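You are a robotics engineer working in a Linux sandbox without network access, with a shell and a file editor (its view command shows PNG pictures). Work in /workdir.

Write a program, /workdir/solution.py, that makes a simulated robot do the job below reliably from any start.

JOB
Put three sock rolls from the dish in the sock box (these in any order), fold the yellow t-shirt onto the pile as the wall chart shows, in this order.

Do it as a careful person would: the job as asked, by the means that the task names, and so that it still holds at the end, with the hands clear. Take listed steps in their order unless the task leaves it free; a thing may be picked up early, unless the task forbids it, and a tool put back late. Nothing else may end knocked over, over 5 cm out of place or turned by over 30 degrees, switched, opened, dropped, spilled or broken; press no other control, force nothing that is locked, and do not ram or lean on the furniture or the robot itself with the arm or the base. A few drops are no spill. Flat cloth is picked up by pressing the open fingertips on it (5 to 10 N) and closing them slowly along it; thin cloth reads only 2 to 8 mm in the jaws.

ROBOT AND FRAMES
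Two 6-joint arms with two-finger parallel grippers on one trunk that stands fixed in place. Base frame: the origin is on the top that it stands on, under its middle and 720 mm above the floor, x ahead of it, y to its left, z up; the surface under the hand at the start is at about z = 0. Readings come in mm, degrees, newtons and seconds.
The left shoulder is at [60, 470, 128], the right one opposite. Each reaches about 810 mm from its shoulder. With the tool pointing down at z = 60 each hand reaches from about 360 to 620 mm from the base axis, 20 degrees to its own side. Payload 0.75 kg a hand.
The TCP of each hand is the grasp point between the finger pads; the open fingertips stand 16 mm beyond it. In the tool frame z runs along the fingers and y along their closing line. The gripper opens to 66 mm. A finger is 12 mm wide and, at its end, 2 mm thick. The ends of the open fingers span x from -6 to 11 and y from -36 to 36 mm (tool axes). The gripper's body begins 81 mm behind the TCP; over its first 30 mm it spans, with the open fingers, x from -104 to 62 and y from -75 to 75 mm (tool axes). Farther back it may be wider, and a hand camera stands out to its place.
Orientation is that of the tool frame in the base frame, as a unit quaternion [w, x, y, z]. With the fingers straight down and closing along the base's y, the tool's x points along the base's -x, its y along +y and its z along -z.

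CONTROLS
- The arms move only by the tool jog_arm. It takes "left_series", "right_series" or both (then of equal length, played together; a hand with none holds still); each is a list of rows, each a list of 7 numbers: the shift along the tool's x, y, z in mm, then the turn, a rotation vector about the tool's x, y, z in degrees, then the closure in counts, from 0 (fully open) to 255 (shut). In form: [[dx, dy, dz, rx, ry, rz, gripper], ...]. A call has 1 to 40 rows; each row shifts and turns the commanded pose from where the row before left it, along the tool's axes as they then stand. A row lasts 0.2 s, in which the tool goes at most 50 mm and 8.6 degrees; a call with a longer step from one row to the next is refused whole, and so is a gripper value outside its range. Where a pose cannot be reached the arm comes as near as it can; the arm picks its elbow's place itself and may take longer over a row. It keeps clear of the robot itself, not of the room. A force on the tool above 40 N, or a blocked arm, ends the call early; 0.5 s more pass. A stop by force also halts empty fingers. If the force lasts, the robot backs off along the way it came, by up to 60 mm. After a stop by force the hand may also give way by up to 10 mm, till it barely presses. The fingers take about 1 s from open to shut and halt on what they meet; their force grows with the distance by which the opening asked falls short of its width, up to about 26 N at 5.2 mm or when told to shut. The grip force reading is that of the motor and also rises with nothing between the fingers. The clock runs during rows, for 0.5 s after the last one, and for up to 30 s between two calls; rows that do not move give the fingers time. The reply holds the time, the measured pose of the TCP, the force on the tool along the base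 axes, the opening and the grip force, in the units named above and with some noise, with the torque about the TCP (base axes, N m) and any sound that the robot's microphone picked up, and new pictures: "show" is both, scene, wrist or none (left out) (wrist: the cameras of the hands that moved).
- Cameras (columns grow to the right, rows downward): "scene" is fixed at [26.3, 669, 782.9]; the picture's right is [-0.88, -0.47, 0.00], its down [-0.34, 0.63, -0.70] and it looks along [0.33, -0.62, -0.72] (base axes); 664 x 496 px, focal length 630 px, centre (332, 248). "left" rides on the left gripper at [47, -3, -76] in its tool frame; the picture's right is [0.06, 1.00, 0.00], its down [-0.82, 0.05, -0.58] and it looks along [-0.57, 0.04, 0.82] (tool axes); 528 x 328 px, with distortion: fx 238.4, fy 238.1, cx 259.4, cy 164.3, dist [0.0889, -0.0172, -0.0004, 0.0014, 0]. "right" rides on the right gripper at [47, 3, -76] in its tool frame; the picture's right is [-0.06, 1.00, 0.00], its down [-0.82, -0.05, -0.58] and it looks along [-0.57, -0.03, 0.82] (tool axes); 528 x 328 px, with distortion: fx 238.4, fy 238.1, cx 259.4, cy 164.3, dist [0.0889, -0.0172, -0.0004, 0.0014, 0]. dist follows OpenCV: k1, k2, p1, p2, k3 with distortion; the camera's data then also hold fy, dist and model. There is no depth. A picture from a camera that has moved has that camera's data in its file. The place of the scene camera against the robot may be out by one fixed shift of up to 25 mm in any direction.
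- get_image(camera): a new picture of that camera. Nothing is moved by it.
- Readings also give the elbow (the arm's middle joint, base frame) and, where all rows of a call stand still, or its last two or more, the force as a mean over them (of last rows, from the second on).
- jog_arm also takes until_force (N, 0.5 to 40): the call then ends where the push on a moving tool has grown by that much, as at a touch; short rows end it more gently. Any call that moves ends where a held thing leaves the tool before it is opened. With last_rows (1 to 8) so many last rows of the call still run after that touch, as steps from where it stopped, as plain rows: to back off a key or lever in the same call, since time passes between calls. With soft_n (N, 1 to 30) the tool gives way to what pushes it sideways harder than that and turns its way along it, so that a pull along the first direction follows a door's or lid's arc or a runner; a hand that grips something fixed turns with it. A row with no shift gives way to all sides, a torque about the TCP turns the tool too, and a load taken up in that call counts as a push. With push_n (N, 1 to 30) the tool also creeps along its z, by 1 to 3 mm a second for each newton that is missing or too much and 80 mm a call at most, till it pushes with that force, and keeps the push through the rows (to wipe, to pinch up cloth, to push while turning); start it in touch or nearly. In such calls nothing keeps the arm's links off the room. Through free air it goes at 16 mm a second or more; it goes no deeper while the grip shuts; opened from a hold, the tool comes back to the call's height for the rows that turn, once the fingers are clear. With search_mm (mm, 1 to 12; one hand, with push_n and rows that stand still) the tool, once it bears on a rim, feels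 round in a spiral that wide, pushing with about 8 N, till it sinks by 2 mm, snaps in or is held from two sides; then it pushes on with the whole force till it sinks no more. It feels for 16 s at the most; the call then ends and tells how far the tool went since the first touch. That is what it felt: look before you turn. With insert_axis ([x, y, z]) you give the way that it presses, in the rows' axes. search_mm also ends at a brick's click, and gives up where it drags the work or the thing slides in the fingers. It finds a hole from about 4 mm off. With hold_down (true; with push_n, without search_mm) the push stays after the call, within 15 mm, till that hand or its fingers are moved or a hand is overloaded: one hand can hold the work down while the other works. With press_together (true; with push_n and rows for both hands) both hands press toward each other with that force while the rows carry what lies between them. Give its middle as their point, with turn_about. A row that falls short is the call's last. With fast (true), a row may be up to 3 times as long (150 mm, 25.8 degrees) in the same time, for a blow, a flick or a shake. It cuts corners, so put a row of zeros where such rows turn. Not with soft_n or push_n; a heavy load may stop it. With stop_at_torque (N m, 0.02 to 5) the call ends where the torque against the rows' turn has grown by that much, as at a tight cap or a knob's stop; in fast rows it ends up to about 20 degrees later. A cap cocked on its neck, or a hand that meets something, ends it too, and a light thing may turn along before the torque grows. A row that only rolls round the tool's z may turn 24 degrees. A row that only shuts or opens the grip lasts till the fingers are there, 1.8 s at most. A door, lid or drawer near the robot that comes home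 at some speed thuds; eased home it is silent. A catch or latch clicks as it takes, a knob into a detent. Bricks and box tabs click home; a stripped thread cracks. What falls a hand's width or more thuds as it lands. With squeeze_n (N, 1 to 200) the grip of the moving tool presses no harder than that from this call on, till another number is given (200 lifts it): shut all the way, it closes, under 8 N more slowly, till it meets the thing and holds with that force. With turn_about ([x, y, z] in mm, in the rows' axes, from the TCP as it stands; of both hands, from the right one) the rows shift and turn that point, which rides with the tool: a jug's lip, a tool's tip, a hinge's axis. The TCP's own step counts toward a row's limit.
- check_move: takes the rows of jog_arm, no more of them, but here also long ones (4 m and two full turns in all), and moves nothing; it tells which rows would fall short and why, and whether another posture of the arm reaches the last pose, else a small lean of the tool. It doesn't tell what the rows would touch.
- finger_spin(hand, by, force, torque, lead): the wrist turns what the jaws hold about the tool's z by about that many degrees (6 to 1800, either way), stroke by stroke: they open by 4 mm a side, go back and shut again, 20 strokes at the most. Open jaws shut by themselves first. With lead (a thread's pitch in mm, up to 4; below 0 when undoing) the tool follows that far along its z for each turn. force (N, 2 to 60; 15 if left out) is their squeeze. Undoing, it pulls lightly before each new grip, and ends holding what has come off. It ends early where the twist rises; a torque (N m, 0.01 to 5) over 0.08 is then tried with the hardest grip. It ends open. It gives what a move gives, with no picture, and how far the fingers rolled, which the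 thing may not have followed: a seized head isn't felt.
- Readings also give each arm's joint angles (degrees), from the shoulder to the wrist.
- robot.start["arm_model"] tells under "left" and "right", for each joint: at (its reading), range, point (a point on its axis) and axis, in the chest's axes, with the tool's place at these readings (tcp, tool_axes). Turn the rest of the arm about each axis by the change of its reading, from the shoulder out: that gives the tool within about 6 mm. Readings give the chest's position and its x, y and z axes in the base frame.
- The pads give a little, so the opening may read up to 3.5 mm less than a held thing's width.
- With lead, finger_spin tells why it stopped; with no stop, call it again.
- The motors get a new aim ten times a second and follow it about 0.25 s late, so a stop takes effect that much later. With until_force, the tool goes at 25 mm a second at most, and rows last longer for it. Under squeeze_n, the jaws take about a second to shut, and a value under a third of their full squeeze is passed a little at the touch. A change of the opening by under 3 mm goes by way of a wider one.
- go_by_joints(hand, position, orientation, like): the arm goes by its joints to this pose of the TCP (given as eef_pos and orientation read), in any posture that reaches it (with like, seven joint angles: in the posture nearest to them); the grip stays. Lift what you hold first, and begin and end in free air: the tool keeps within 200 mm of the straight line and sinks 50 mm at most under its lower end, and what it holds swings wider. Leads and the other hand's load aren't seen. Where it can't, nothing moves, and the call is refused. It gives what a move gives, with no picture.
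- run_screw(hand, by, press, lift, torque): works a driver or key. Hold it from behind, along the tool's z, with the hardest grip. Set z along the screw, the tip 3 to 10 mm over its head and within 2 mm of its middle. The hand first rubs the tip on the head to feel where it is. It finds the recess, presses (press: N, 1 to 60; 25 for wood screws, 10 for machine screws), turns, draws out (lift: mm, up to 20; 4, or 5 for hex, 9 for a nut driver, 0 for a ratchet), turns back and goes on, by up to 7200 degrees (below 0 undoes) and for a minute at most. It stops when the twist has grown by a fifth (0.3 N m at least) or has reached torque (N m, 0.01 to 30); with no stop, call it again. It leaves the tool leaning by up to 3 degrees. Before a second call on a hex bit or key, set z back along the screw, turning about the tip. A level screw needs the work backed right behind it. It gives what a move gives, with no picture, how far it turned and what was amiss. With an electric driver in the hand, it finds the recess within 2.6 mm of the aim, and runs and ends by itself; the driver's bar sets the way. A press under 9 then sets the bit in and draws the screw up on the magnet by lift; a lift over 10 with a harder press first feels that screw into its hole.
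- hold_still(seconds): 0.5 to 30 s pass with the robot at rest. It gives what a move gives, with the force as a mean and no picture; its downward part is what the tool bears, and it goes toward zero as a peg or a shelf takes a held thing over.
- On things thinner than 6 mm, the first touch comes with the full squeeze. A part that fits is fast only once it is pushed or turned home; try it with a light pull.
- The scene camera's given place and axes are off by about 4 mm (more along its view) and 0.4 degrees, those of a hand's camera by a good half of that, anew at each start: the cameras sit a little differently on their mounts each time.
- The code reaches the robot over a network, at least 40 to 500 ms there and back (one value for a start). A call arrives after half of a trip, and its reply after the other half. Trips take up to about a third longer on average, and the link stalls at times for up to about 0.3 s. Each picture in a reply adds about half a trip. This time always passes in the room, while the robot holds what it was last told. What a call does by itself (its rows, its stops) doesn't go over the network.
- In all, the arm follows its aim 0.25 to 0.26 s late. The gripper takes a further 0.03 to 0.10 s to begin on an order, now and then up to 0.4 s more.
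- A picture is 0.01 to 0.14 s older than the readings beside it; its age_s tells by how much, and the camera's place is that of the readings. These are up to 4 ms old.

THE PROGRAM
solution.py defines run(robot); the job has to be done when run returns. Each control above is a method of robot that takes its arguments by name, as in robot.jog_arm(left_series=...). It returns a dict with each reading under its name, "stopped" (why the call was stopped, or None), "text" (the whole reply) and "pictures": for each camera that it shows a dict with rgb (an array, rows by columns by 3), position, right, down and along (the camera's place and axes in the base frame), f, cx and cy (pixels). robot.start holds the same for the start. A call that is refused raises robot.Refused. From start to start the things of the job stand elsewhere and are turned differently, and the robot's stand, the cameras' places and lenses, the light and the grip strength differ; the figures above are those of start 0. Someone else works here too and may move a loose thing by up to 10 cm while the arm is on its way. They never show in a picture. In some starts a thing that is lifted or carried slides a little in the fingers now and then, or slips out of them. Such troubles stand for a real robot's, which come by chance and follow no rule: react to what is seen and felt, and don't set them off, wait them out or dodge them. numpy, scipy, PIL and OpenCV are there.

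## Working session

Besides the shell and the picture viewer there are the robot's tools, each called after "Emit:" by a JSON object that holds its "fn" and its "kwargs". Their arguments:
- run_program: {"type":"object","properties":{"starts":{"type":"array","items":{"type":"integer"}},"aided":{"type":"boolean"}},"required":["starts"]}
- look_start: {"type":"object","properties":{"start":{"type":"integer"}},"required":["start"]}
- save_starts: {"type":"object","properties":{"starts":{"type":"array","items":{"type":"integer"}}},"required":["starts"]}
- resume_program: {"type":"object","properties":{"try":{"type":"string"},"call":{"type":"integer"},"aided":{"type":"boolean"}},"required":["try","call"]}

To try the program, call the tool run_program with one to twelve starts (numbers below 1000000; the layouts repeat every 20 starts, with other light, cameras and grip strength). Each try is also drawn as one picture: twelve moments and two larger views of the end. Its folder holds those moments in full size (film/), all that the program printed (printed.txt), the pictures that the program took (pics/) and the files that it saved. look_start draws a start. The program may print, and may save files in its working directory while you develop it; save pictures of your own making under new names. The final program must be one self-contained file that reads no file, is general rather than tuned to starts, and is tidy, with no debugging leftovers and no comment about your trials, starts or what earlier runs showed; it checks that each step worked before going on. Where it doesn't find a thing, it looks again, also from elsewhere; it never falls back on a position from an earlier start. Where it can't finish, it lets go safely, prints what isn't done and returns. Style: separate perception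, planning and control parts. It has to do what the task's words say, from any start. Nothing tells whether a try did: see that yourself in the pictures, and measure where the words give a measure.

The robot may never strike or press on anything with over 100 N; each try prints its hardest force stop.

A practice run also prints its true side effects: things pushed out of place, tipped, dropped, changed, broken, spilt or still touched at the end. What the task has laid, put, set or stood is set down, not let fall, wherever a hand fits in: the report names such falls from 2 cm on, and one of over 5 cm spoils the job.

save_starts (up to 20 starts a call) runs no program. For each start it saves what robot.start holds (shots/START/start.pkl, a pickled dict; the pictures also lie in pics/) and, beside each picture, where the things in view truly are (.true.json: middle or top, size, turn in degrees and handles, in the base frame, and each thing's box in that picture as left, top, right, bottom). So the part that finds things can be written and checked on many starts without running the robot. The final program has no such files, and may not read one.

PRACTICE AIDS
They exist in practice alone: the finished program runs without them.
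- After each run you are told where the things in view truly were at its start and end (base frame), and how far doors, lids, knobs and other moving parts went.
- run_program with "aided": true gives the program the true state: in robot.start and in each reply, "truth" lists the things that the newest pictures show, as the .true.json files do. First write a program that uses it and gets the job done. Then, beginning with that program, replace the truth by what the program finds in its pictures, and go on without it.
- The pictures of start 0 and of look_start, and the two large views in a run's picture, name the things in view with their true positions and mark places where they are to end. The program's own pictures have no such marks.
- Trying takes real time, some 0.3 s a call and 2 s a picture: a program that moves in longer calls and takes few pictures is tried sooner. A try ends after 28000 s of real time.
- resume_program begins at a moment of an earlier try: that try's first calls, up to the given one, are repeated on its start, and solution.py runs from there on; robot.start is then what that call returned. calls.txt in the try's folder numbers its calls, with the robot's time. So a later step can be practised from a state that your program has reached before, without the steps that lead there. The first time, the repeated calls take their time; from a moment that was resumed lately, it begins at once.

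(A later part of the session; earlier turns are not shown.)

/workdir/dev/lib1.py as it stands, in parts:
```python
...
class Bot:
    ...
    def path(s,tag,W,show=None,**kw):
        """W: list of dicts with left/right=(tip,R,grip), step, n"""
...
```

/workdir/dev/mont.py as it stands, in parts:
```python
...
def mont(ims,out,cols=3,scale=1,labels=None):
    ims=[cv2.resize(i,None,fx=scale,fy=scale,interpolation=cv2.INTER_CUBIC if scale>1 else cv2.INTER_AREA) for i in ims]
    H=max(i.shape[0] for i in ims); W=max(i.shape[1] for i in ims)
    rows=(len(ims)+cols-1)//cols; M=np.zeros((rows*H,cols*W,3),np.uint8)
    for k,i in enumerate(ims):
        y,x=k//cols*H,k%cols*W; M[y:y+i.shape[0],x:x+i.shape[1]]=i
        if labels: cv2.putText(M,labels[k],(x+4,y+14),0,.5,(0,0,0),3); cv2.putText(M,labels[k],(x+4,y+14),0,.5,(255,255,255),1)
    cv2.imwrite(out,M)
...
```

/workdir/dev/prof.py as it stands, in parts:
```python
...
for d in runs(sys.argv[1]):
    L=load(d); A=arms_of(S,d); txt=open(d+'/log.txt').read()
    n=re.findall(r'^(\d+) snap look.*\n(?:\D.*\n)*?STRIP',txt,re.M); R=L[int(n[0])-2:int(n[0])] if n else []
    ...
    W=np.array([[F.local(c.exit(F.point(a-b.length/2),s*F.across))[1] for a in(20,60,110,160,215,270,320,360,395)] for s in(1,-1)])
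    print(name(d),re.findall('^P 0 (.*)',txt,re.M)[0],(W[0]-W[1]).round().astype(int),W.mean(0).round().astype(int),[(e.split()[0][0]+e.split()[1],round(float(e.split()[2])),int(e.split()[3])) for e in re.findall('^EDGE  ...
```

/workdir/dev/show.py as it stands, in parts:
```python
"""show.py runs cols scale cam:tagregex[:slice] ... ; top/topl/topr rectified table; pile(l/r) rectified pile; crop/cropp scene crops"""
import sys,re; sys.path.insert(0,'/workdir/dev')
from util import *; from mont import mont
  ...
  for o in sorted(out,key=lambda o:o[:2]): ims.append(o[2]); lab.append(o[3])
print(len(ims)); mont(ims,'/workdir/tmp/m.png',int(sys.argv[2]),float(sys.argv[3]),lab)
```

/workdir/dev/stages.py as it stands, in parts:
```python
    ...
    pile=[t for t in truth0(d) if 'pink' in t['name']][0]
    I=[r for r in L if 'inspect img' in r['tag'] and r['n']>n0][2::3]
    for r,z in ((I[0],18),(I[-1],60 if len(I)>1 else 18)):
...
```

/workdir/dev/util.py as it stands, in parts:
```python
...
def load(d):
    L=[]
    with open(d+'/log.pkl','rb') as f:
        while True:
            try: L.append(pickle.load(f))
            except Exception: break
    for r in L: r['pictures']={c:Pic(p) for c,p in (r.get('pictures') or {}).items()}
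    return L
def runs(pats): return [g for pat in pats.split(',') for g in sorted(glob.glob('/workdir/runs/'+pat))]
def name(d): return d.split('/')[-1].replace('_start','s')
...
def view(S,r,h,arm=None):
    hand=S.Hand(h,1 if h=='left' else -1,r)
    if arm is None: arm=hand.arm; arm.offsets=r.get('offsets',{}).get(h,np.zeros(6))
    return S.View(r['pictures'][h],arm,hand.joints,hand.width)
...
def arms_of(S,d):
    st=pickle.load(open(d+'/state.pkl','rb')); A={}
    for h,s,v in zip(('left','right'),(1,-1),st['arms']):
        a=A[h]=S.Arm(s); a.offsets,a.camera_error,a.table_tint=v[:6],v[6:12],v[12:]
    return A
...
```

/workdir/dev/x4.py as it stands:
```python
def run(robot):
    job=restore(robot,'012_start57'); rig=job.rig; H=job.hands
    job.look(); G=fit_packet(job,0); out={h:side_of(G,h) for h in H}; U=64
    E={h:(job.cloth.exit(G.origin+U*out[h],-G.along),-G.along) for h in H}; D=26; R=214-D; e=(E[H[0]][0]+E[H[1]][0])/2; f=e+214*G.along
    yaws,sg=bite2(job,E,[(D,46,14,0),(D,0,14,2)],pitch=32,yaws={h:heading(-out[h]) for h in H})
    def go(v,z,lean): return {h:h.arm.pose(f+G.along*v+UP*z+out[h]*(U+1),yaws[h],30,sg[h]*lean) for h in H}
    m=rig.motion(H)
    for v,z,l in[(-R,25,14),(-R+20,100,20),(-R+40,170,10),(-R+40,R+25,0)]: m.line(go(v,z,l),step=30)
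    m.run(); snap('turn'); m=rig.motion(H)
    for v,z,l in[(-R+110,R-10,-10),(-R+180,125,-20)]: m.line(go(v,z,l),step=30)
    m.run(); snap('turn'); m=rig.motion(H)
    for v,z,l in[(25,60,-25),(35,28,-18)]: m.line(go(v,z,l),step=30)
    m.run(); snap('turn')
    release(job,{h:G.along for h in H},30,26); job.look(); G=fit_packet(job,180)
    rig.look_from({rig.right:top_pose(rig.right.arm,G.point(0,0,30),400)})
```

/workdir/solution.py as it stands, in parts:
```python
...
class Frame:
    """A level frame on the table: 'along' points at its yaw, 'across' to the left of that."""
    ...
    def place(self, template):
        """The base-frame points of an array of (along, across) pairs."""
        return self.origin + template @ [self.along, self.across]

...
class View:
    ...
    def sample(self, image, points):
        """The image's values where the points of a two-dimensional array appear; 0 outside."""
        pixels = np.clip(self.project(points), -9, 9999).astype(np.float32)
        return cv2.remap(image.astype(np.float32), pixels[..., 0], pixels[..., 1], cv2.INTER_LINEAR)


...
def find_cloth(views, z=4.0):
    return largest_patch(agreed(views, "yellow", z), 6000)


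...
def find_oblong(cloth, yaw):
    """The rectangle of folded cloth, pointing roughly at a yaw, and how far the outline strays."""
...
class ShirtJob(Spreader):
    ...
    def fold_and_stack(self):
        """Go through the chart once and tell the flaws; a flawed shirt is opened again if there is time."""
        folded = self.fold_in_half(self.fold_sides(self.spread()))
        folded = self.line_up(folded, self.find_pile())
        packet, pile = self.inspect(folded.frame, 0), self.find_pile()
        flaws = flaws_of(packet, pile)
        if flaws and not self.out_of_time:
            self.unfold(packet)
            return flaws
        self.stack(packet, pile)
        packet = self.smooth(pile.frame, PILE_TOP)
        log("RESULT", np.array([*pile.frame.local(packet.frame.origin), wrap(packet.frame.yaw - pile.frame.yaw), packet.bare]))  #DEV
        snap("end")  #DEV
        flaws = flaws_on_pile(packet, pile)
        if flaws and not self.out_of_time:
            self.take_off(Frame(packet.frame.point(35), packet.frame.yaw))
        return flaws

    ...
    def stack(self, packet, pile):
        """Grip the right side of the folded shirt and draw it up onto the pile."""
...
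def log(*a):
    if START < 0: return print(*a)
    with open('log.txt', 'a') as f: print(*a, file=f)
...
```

```bash
cd /workdir && cat > dev/stages2.py <<'E'
"""stages2.py runs cols: table inspect, pile first/last in pile frame (with true pile box)"""
import sys; sys.path.insert(0,'/workdir/dev')
from util import *; from mont import mont
import solution as S
S.log=lambda *a:0
def rect(v,F,z,h=145,w=128):
    sp=np.stack(np.meshgrid(np.arange(h,-h,-1.),np.arange(w,-w,-1.),indexing='ij'),-1)
    im=v.sample(v.rgb[...,::-1],F.place(sp)+z*S.UP); im=im*170/np.median(im[90:190,80:170,1]); im=np.clip(im,0,255).astype(np.uint8)
    cv2.rectangle(im,(w-94,h-114),(w+94,h+114),(255,255,255),1); return im
ims=[];lab=[]
for d in runs(sys.argv[1]):
    L=load(d); A=arms_of(S,d); txt=open(d+'/log.txt').read(); m=re.findall(r'^pile \[ *(\S+) +(\S+).*?\] (\S+)',txt,re.M)
    n0=[r['n'] for r in L if 'fold_in_half' in r['tag']]
    if not m: continue
    x,y,a=map(float,m[-1]); F=S.Frame((x,y),a); I=[r for r in L if 'inspect img' in r['tag'] and r['n']>n0[-1]][2::3]
    if not I: continue
    v=view(S,I[0],'right',A['right']); b,_=S.find_oblong(S.find_cloth([v],18),a); Pp=re.findall('^P 0 (.*)',txt,re.M)
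    ims.append(rect(v,b.frame,18)); lab.append(name(d)[3:]+' '+''.join(Pp).replace(', ',','))
    for r in ([I[min(1,len(I)-1)]] if len(sys.argv)<4 else [])+[I[-1]]: ims.append(rect(view(S,r,'right',A['right']),F,58)); lab.append(str(r['n']))
mont(ims,'/workdir/tmp/m.png',int(sys.argv[2]),0.85,lab)
E
python3 dev/stages2.py '023*' 9; cp tmp/m.png tmp/m2.png; python3 dev/show.py '023_start1034,023_start979,023_start935,023_start914,023_start847,023_start982' 6 0.66 'cropp:snap drag'; grep -B3 -A22 -m1 "^FACEDOWN" runs/023_start1010/log.txt | grep -E "^[A-Z]|snap" | head -3; grep -E "^(hem|body|LIE|TROUBLE|SHORT|SNAG|MISSED)" runs/023_start1010/log.txt runs/023_start868/log.txt | cut -c15-130 | sed 's/np.float64//'; tail -12 runs/023_start982/log.txt | grep "^[0-9]" | cut -c1-170
```

```text
18
NECK (np.float32(3.1350434), np.int64(-4))
FACEDOWN False 152.8 -48.5 -1.1
116 snap look  
1010/log.txt:hem None 26324.0
1010/log.txt:hem None 64216.0
1010/log.txt:hem None 49192.0
1010/log.txt:hem None 120156.0
1010/log.txt:LIE [ 451.3 -245.4    0. ] 102
1010/log.txt:hem ((1.9), array([251.8, -34.4,   0. ]), 1) 107896.0
1010/log.txt:hem ((2.7), array([154.6, -48.8,   0. ]), 0) 136956.0
1010/log.txt:body [152.8 -48.5   0. ] -1.1 2.8 0.0
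1010/log.txt:hem ((4.3), array([266.4, -61.9,   0. ]), -3) 93076.0
1010/log.txt:hem ((1.4), array([151. , -42.4,   0. ]), -1) 134532.0
1010/log.txt:body [151.9 -43.2   0. ] 0.7 2.7 0.0
868/log.txt:hem None 26616.0
868/log.txt:TROUBLE the hold has slipped
868/log.txt:SHORT 20.0
868/log.txt:hem None 17844.0
868/log.txt:hem None 93484.0
868/log.txt:hem None 125880.0
868/log.txt:LIE [262.  137.8   0. ] -72
868/log.txt:hem ((1.9), array([254.2, -11.3,   0. ]), -5) 102428.0
868/log.txt:hem ((1.1), array([149.9, -62.5,   0. ]), 1) 137688.0
868/log.txt:body [149.4 -62.1   0. ] 1.1 1.6 0.0
187 smooth.inspect r32 t346.8 real1898  | l [205 227 624] e[-2  2  4] F[0 0 0] w65.8 | r [ 312 -410  347] e[-2 -1 -1] F[ 1  0 -5] w65.1
188 smooth.inspect img  
189 smooth.inspect r4 t348.4 real1910  | l [205 227 624] e[-2  2  4] F[0 0 0] w65.8 | r [ 369 -361  325] e[-3 -2 -1] F[-5 -2 -5] w65.1
190 smooth.inspect img  
191 smooth.inspect r3 t349.8 real1925  | l [205 227 624] e[-2  2  4] F[0 0 0] w65.8 | r [ 326 -397  342] e[-3 -1 -3] F[3 0 5] w65.1
192 smooth.inspect img  
193 snap end  
```

View /workdir/tmp/m2.png

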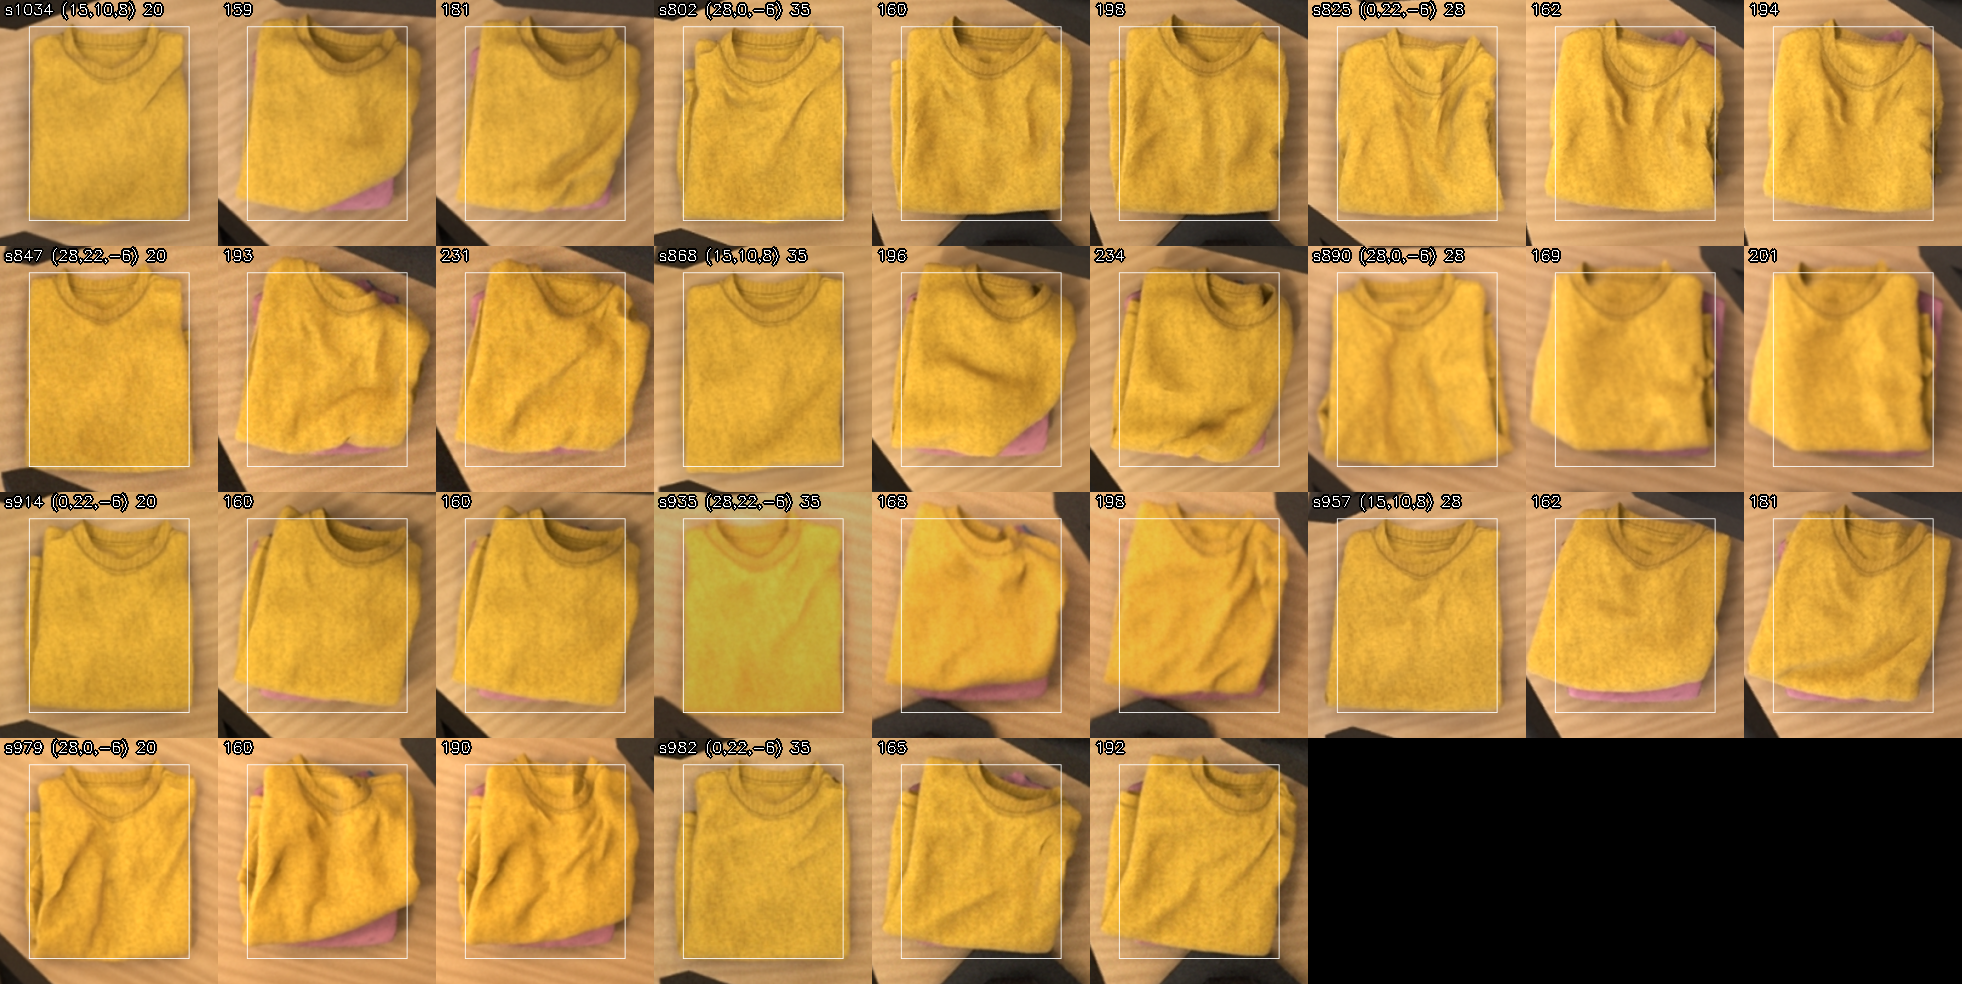

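View /workdir/tmp/m.png

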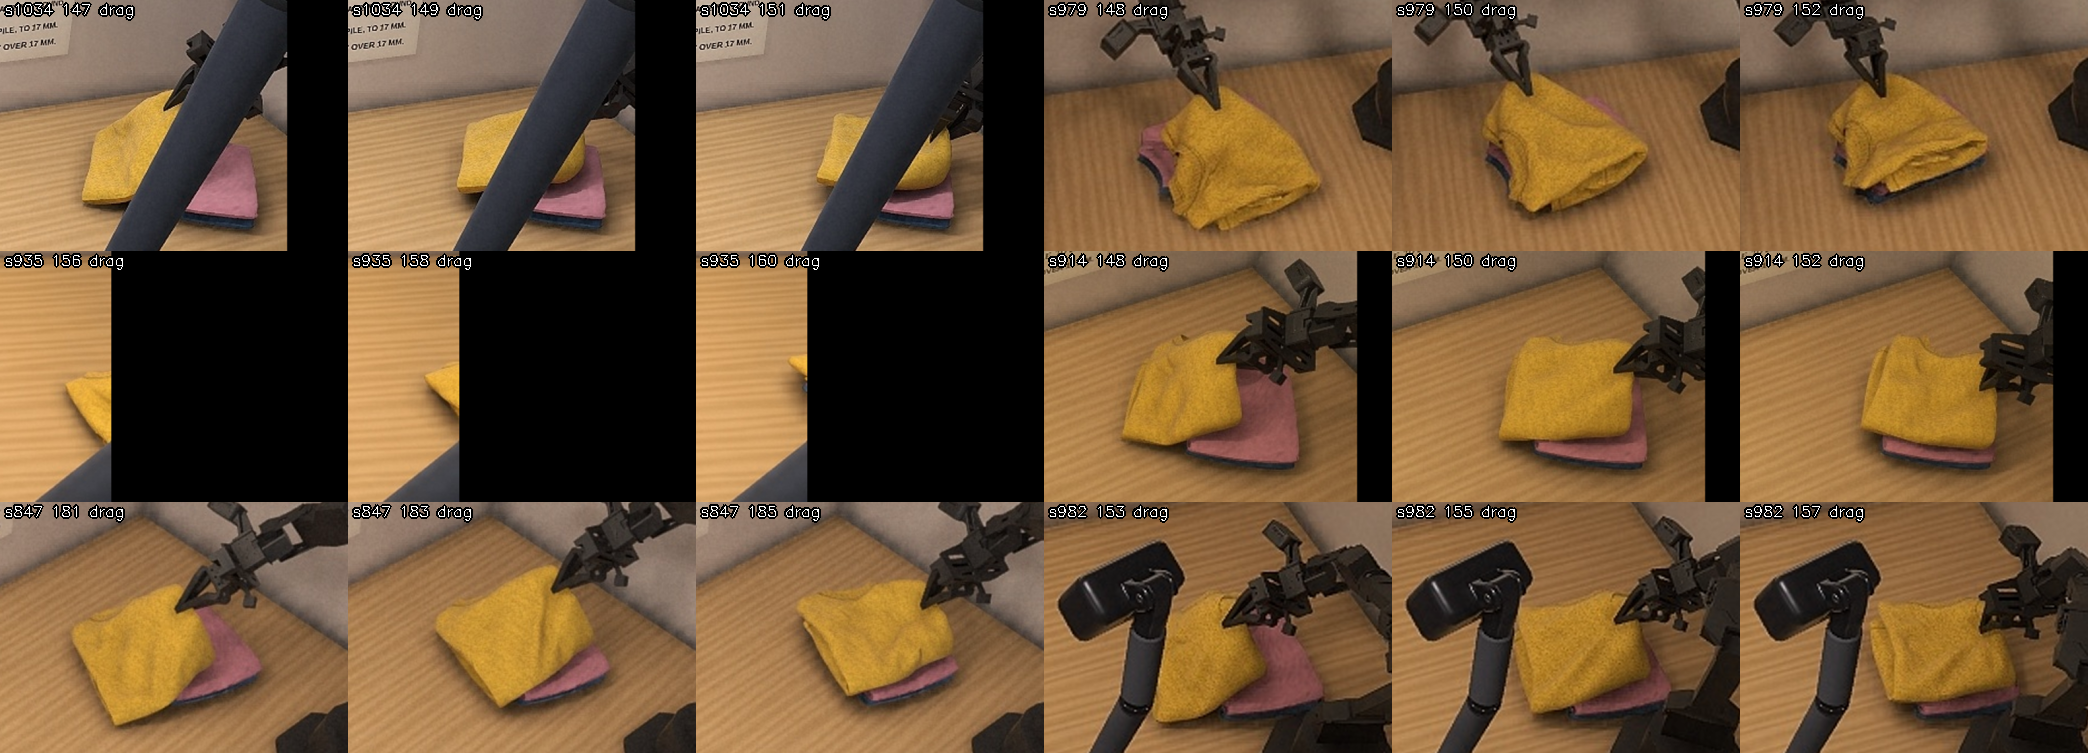

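```bash
cd /workdir && grep -n -E "^def |^    def |\"\"\"|#" dev/x1.py dev/x2.py dev/x3.py dev/x4.py dev/x5.py dev/x6.py dev/fold1.py dev/fold2.py dev/lib3.py dev/lib4.py | cut -c1-170; for d in $(ls runs | cut -d_ -f1 | uniq); do f=$(ls -d runs/${d}_* | head -1); echo -n "$d n=$(ls -d runs/${d}_* | wc -l) "; cat runs/${d}_*/log.txt 2>/dev/null | grep -a -oE "^[0-9]+ snap [a-z_]+" | cut -d' ' -f3 | sort | uniq | tr '\n' ' '; echo; done
```

```text
dev/x1.py:2:def edge_arc(job,plan,fold,ztop=14):
dev/x1.py:10:def sleeves(job,S):
dev/x1.py:12:    def at(v,u,z,pitch=28): return {h:h.arm.pose(S.point(v,0,z)+u*out[h],heading(-out[h]),pitch) for h in H}
dev/x1.py:33:def sides(job,S):
dev/x1.py:40:def hem_up(job,S):
dev/x1.py:50:def carry(job,F):
dev/x1.py:69:def run(robot):
dev/x2.py:2:def side_pose(arm,tip,inward,tilt,camera,roll=0.0):
dev/x2.py:6:def edge_fold(job,plan,goal,z,stroke):
dev/x2.py:15:def sides(job,S):
dev/x2.py:23:def strip(job,S):
dev/x2.py:26:def scoop(job,edges,camera,tilt,gap,inside,share,z=0):
dev/x2.py:27:    """edges: hand -> (point, inward); the lower tip goes `share` of the way in closing"""
dev/x2.py:29:    def at(d,h,g): return {H:side_pose(H.arm,at_height(p,z+h+s*g/2)+i*(d+c*g/2)-drift[H],i,tilt,camera) for H,(p,i) in edges.items()}
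dev/x2.py:35:def pat(job,h,spots,yaw,z=0):
dev/x2.py:40:def roll_over(job,out,path,u,camera,tag):
dev/x2.py:47:def release(job,out,gap=24):
dev/x2.py:50:def hem_up(job,F):
dev/x2.py:56:def packet(job,F):
dev/x2.py:58:def turn_over(job,F,x):
dev/x2.py:70:def fit_packet(job,G):
dev/x2.py:72:def drag(job,G):
dev/x2.py:84:def result(job):
dev/x3.py:2:def cheat_face(job,shirt):
dev/x3.py:6:def side_pose(arm,tip,inward,tilt,camera,roll=0.0):
dev/x3.py:10:def edge_fold(job,hand,plan,goal,z,stroke):
dev/x3.py:18:def sides(job,S):
dev/x3.py:25:def strip(job,S):
dev/x3.py:28:def scoop(job,edges,camera,tilt,gap,depth,z=0):
dev/x3.py:30:    def at(d,h,g): return {H:side_pose(H.arm,at_height(p,z+h+s*g/2)+i*(d+c*g/2)-drift[H],i,tilt,camera) for H,(p,i) in edges.items()}
dev/x3.py:37:def release(job,out,gap=24,far=24):
dev/x3.py:40:def roll_over(job,out,path,u,camera,tag):
dev/x3.py:46:def end_over(job,out,path,u,way,tag):
dev/x3.py:52:def hem_up(job,F):
dev/x3.py:65:def fit_packet(job,yaw):
dev/x3.py:67:def spin(job,G,goal):
dev/x3.py:75:def turn_over(job,G,x):
dev/x3.py:91:def room(tip,tilt):
dev/x3.py:93:def drag(job,G):
dev/x3.py:108:def result(job):
dev/x3.py:112:def fold(job,S):
dev/x3.py:116:def run(robot):
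dev/x4.py:1:def run(robot):
dev/x4.py:6:    def go(v,z,lean): return {h:h.arm.pose(f+G.along*v+UP*z+out[h]*(U+1),yaws[h],30,sg[h]*lean) for h in H}
dev/x5.py:2:def cheat_face(job,shirt):
dev/x5.py:6:def fold_in(job,hand,shirt,plan,z,half):
dev/x5.py:19:def sides(job,S):
dev/x5.py:24:def hem_up(job,F):
dev/x5.py:26:    def plan(h):
dev/x5.py:34:def spin(job,B,goal):
dev/x5.py:42:def hold_sides(job,hands,G,v,camera,back=0):
dev/x5.py:51:def turn_over(job,B,goal):
dev/x5.py:61:def drag(job,B):
dev/x5.py:70:def result(job):
dev/x5.py:74:def fold(job,S):
dev/x5.py:76:def finish(job,B):
dev/x5.py:82:def run(robot):
dev/x6.py:2:def cheat_face(job,shirt):
dev/x6.py:6:def fold_in(job,hand,shirt,plan,z,half):
dev/x6.py:19:def sides(job,S):
dev/x6.py:24:def hem_up(job,F):
dev/x6.py:26:    def plan(h):
dev/x6.py:34:def spin(job,B,goal):
dev/x6.py:42:def hold_sides(job,hands,G,v,camera,back=0):
dev/x6.py:51:def turn_over(job,B,goal):
dev/x6.py:61:def drag(job,B):
dev/x6.py:69:def result(job):
dev/x6.py:73:def collar_over(job,F,Ls):
dev/x6.py:75:    def plan(h):
dev/x6.py:84:def stereo(job,G,z):
dev/x6.py:87:def fold(job,S):
dev/x6.py:89:def finish(job,B):
dev/x6.py:95:def begin(robot,socks=False):
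dev/x6.py:104:def run(robot):
dev/fold1.py:1:def frame(b):
dev/fold1.py:3:def arc(a,c,n=8,z1=14,k=.85):
dev/fold1.py:6:def side(b,o,u,v,sg,f=88):
dev/fold1.py:15:def hemup(b,o,u,v,L=195,a=65):
dev/fold2.py:2:def frame(b):
dev/fold2.py:4:def kp(b,h,i):
dev/fold2.py:6:def brief(b): log('    K',b.K.astype(int).tolist(),'top',b.S['top_z'],'c',b.S['centre'],b.S['lies_open'])
dev/fold2.py:7:def yawfor(h,p,n):
dev/fold2.py:10:def epinch(b,T,out=10,show='wrist',t0=0,z=0,hi=90,f=12,yaw=None):
dev/fold2.py:11:    """T: hand -> (edge point, outward normal, depth)"""
dev/fold2.py:19:def arc(a,c,n=8,z1=14,k=.85):
dev/fold2.py:22:def fold1(b,h,P,Q,y,z1=14):
dev/fold2.py:27:def hemup(b,L=195,a=68,dep=22):
dev/fold2.py:34:    def R(h,i): return rv(u*35*min(1,(i+1)/7))@ori(y[h],25+20*min(1,(i+1)/7))
dev/lib3.py:2:def cheat_face(job,shirt):
dev/lib3.py:6:def side_pose(arm,tip,inward,tilt,camera,roll=0.0):
dev/lib3.py:10:def edge_fold(job,hand,plan,goal,z,stroke):
dev/lib3.py:18:def sides(job,S):
dev/lib3.py:25:def strip(job,S):
dev/lib3.py:28:def scoop(job,edges,camera,tilt,gap,depth,z=0):
dev/lib3.py:30:    def at(d,h,g): return {H:side_pose(H.arm,at_height(p,z+h+s*g/2)+i*(d+c*g/2)-drift[H],i,tilt,camera) for H,(p,i) in edges.items()}
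dev/lib3.py:37:def release(job,out,gap=24,far=24):
dev/lib3.py:40:def roll_over(job,out,path,u,camera,tag):
dev/lib3.py:46:def end_over(job,out,path,u,way,tag):
dev/lib3.py:52:def hem_up(job,F):
dev/lib3.py:65:def fit_packet(job,yaw):
dev/lib3.py:67:def spin(job,G,goal):
dev/lib3.py:75:def turn_over(job,G,x):
dev/lib3.py:91:def room(tip,tilt):
dev/lib3.py:93:def drag(job,G):
dev/lib3.py:108:def result(job):
dev/lib3.py:112:def fold(job,S):
dev/lib4.py:1:def watch(job,target,dist=330,yaw=-50,pitch=35):
dev/lib4.py:3:def both(job,tag): job.rig.look(job.rig.left); snap(tag)
dev/lib4.py:4:def bite(job,e,o,steps,look=True):
dev/lib4.py:5:    """steps: (inner depth, gap, tilt, z of outer tip)"""
dev/lib4.py:7:    def at(d,g,tilt,z):
dev/lib4.py:18:def bite2(job,E,steps,pitch=0,yaws=None,look=True):
dev/lib4.py:19:    """E: hand->(edge,outward); steps: (inner depth, gap, tilt, z of outer tip)"""
dev/lib4.py:21:    def at(d,g,tilt,z):
002 n=2 
003 n=6 
004 n=4 
005 n=1 
006 n=1 
007 n=12 
008 n=12 down end folded hang hem in look mid out over released socks up 
009 n=1 folded hem look 
010 n=1 drag end folded hem look turn 
011 n=12 face hang look 
012 n=12 drag end face hem look turn 
013 n=1 end look turn 
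014 n=1 end look turn 
015 n=1 look 
016 n=1 look turn 
017 n=12 drag end hem look turn 
018 n=12 drag end half look 
019 n=12 end half look 
020 n=12 end half look 
021 n=12 end look 
022 n=12 end look rolled 
023 n=12 corner drag end hemfirst look rolled 
```

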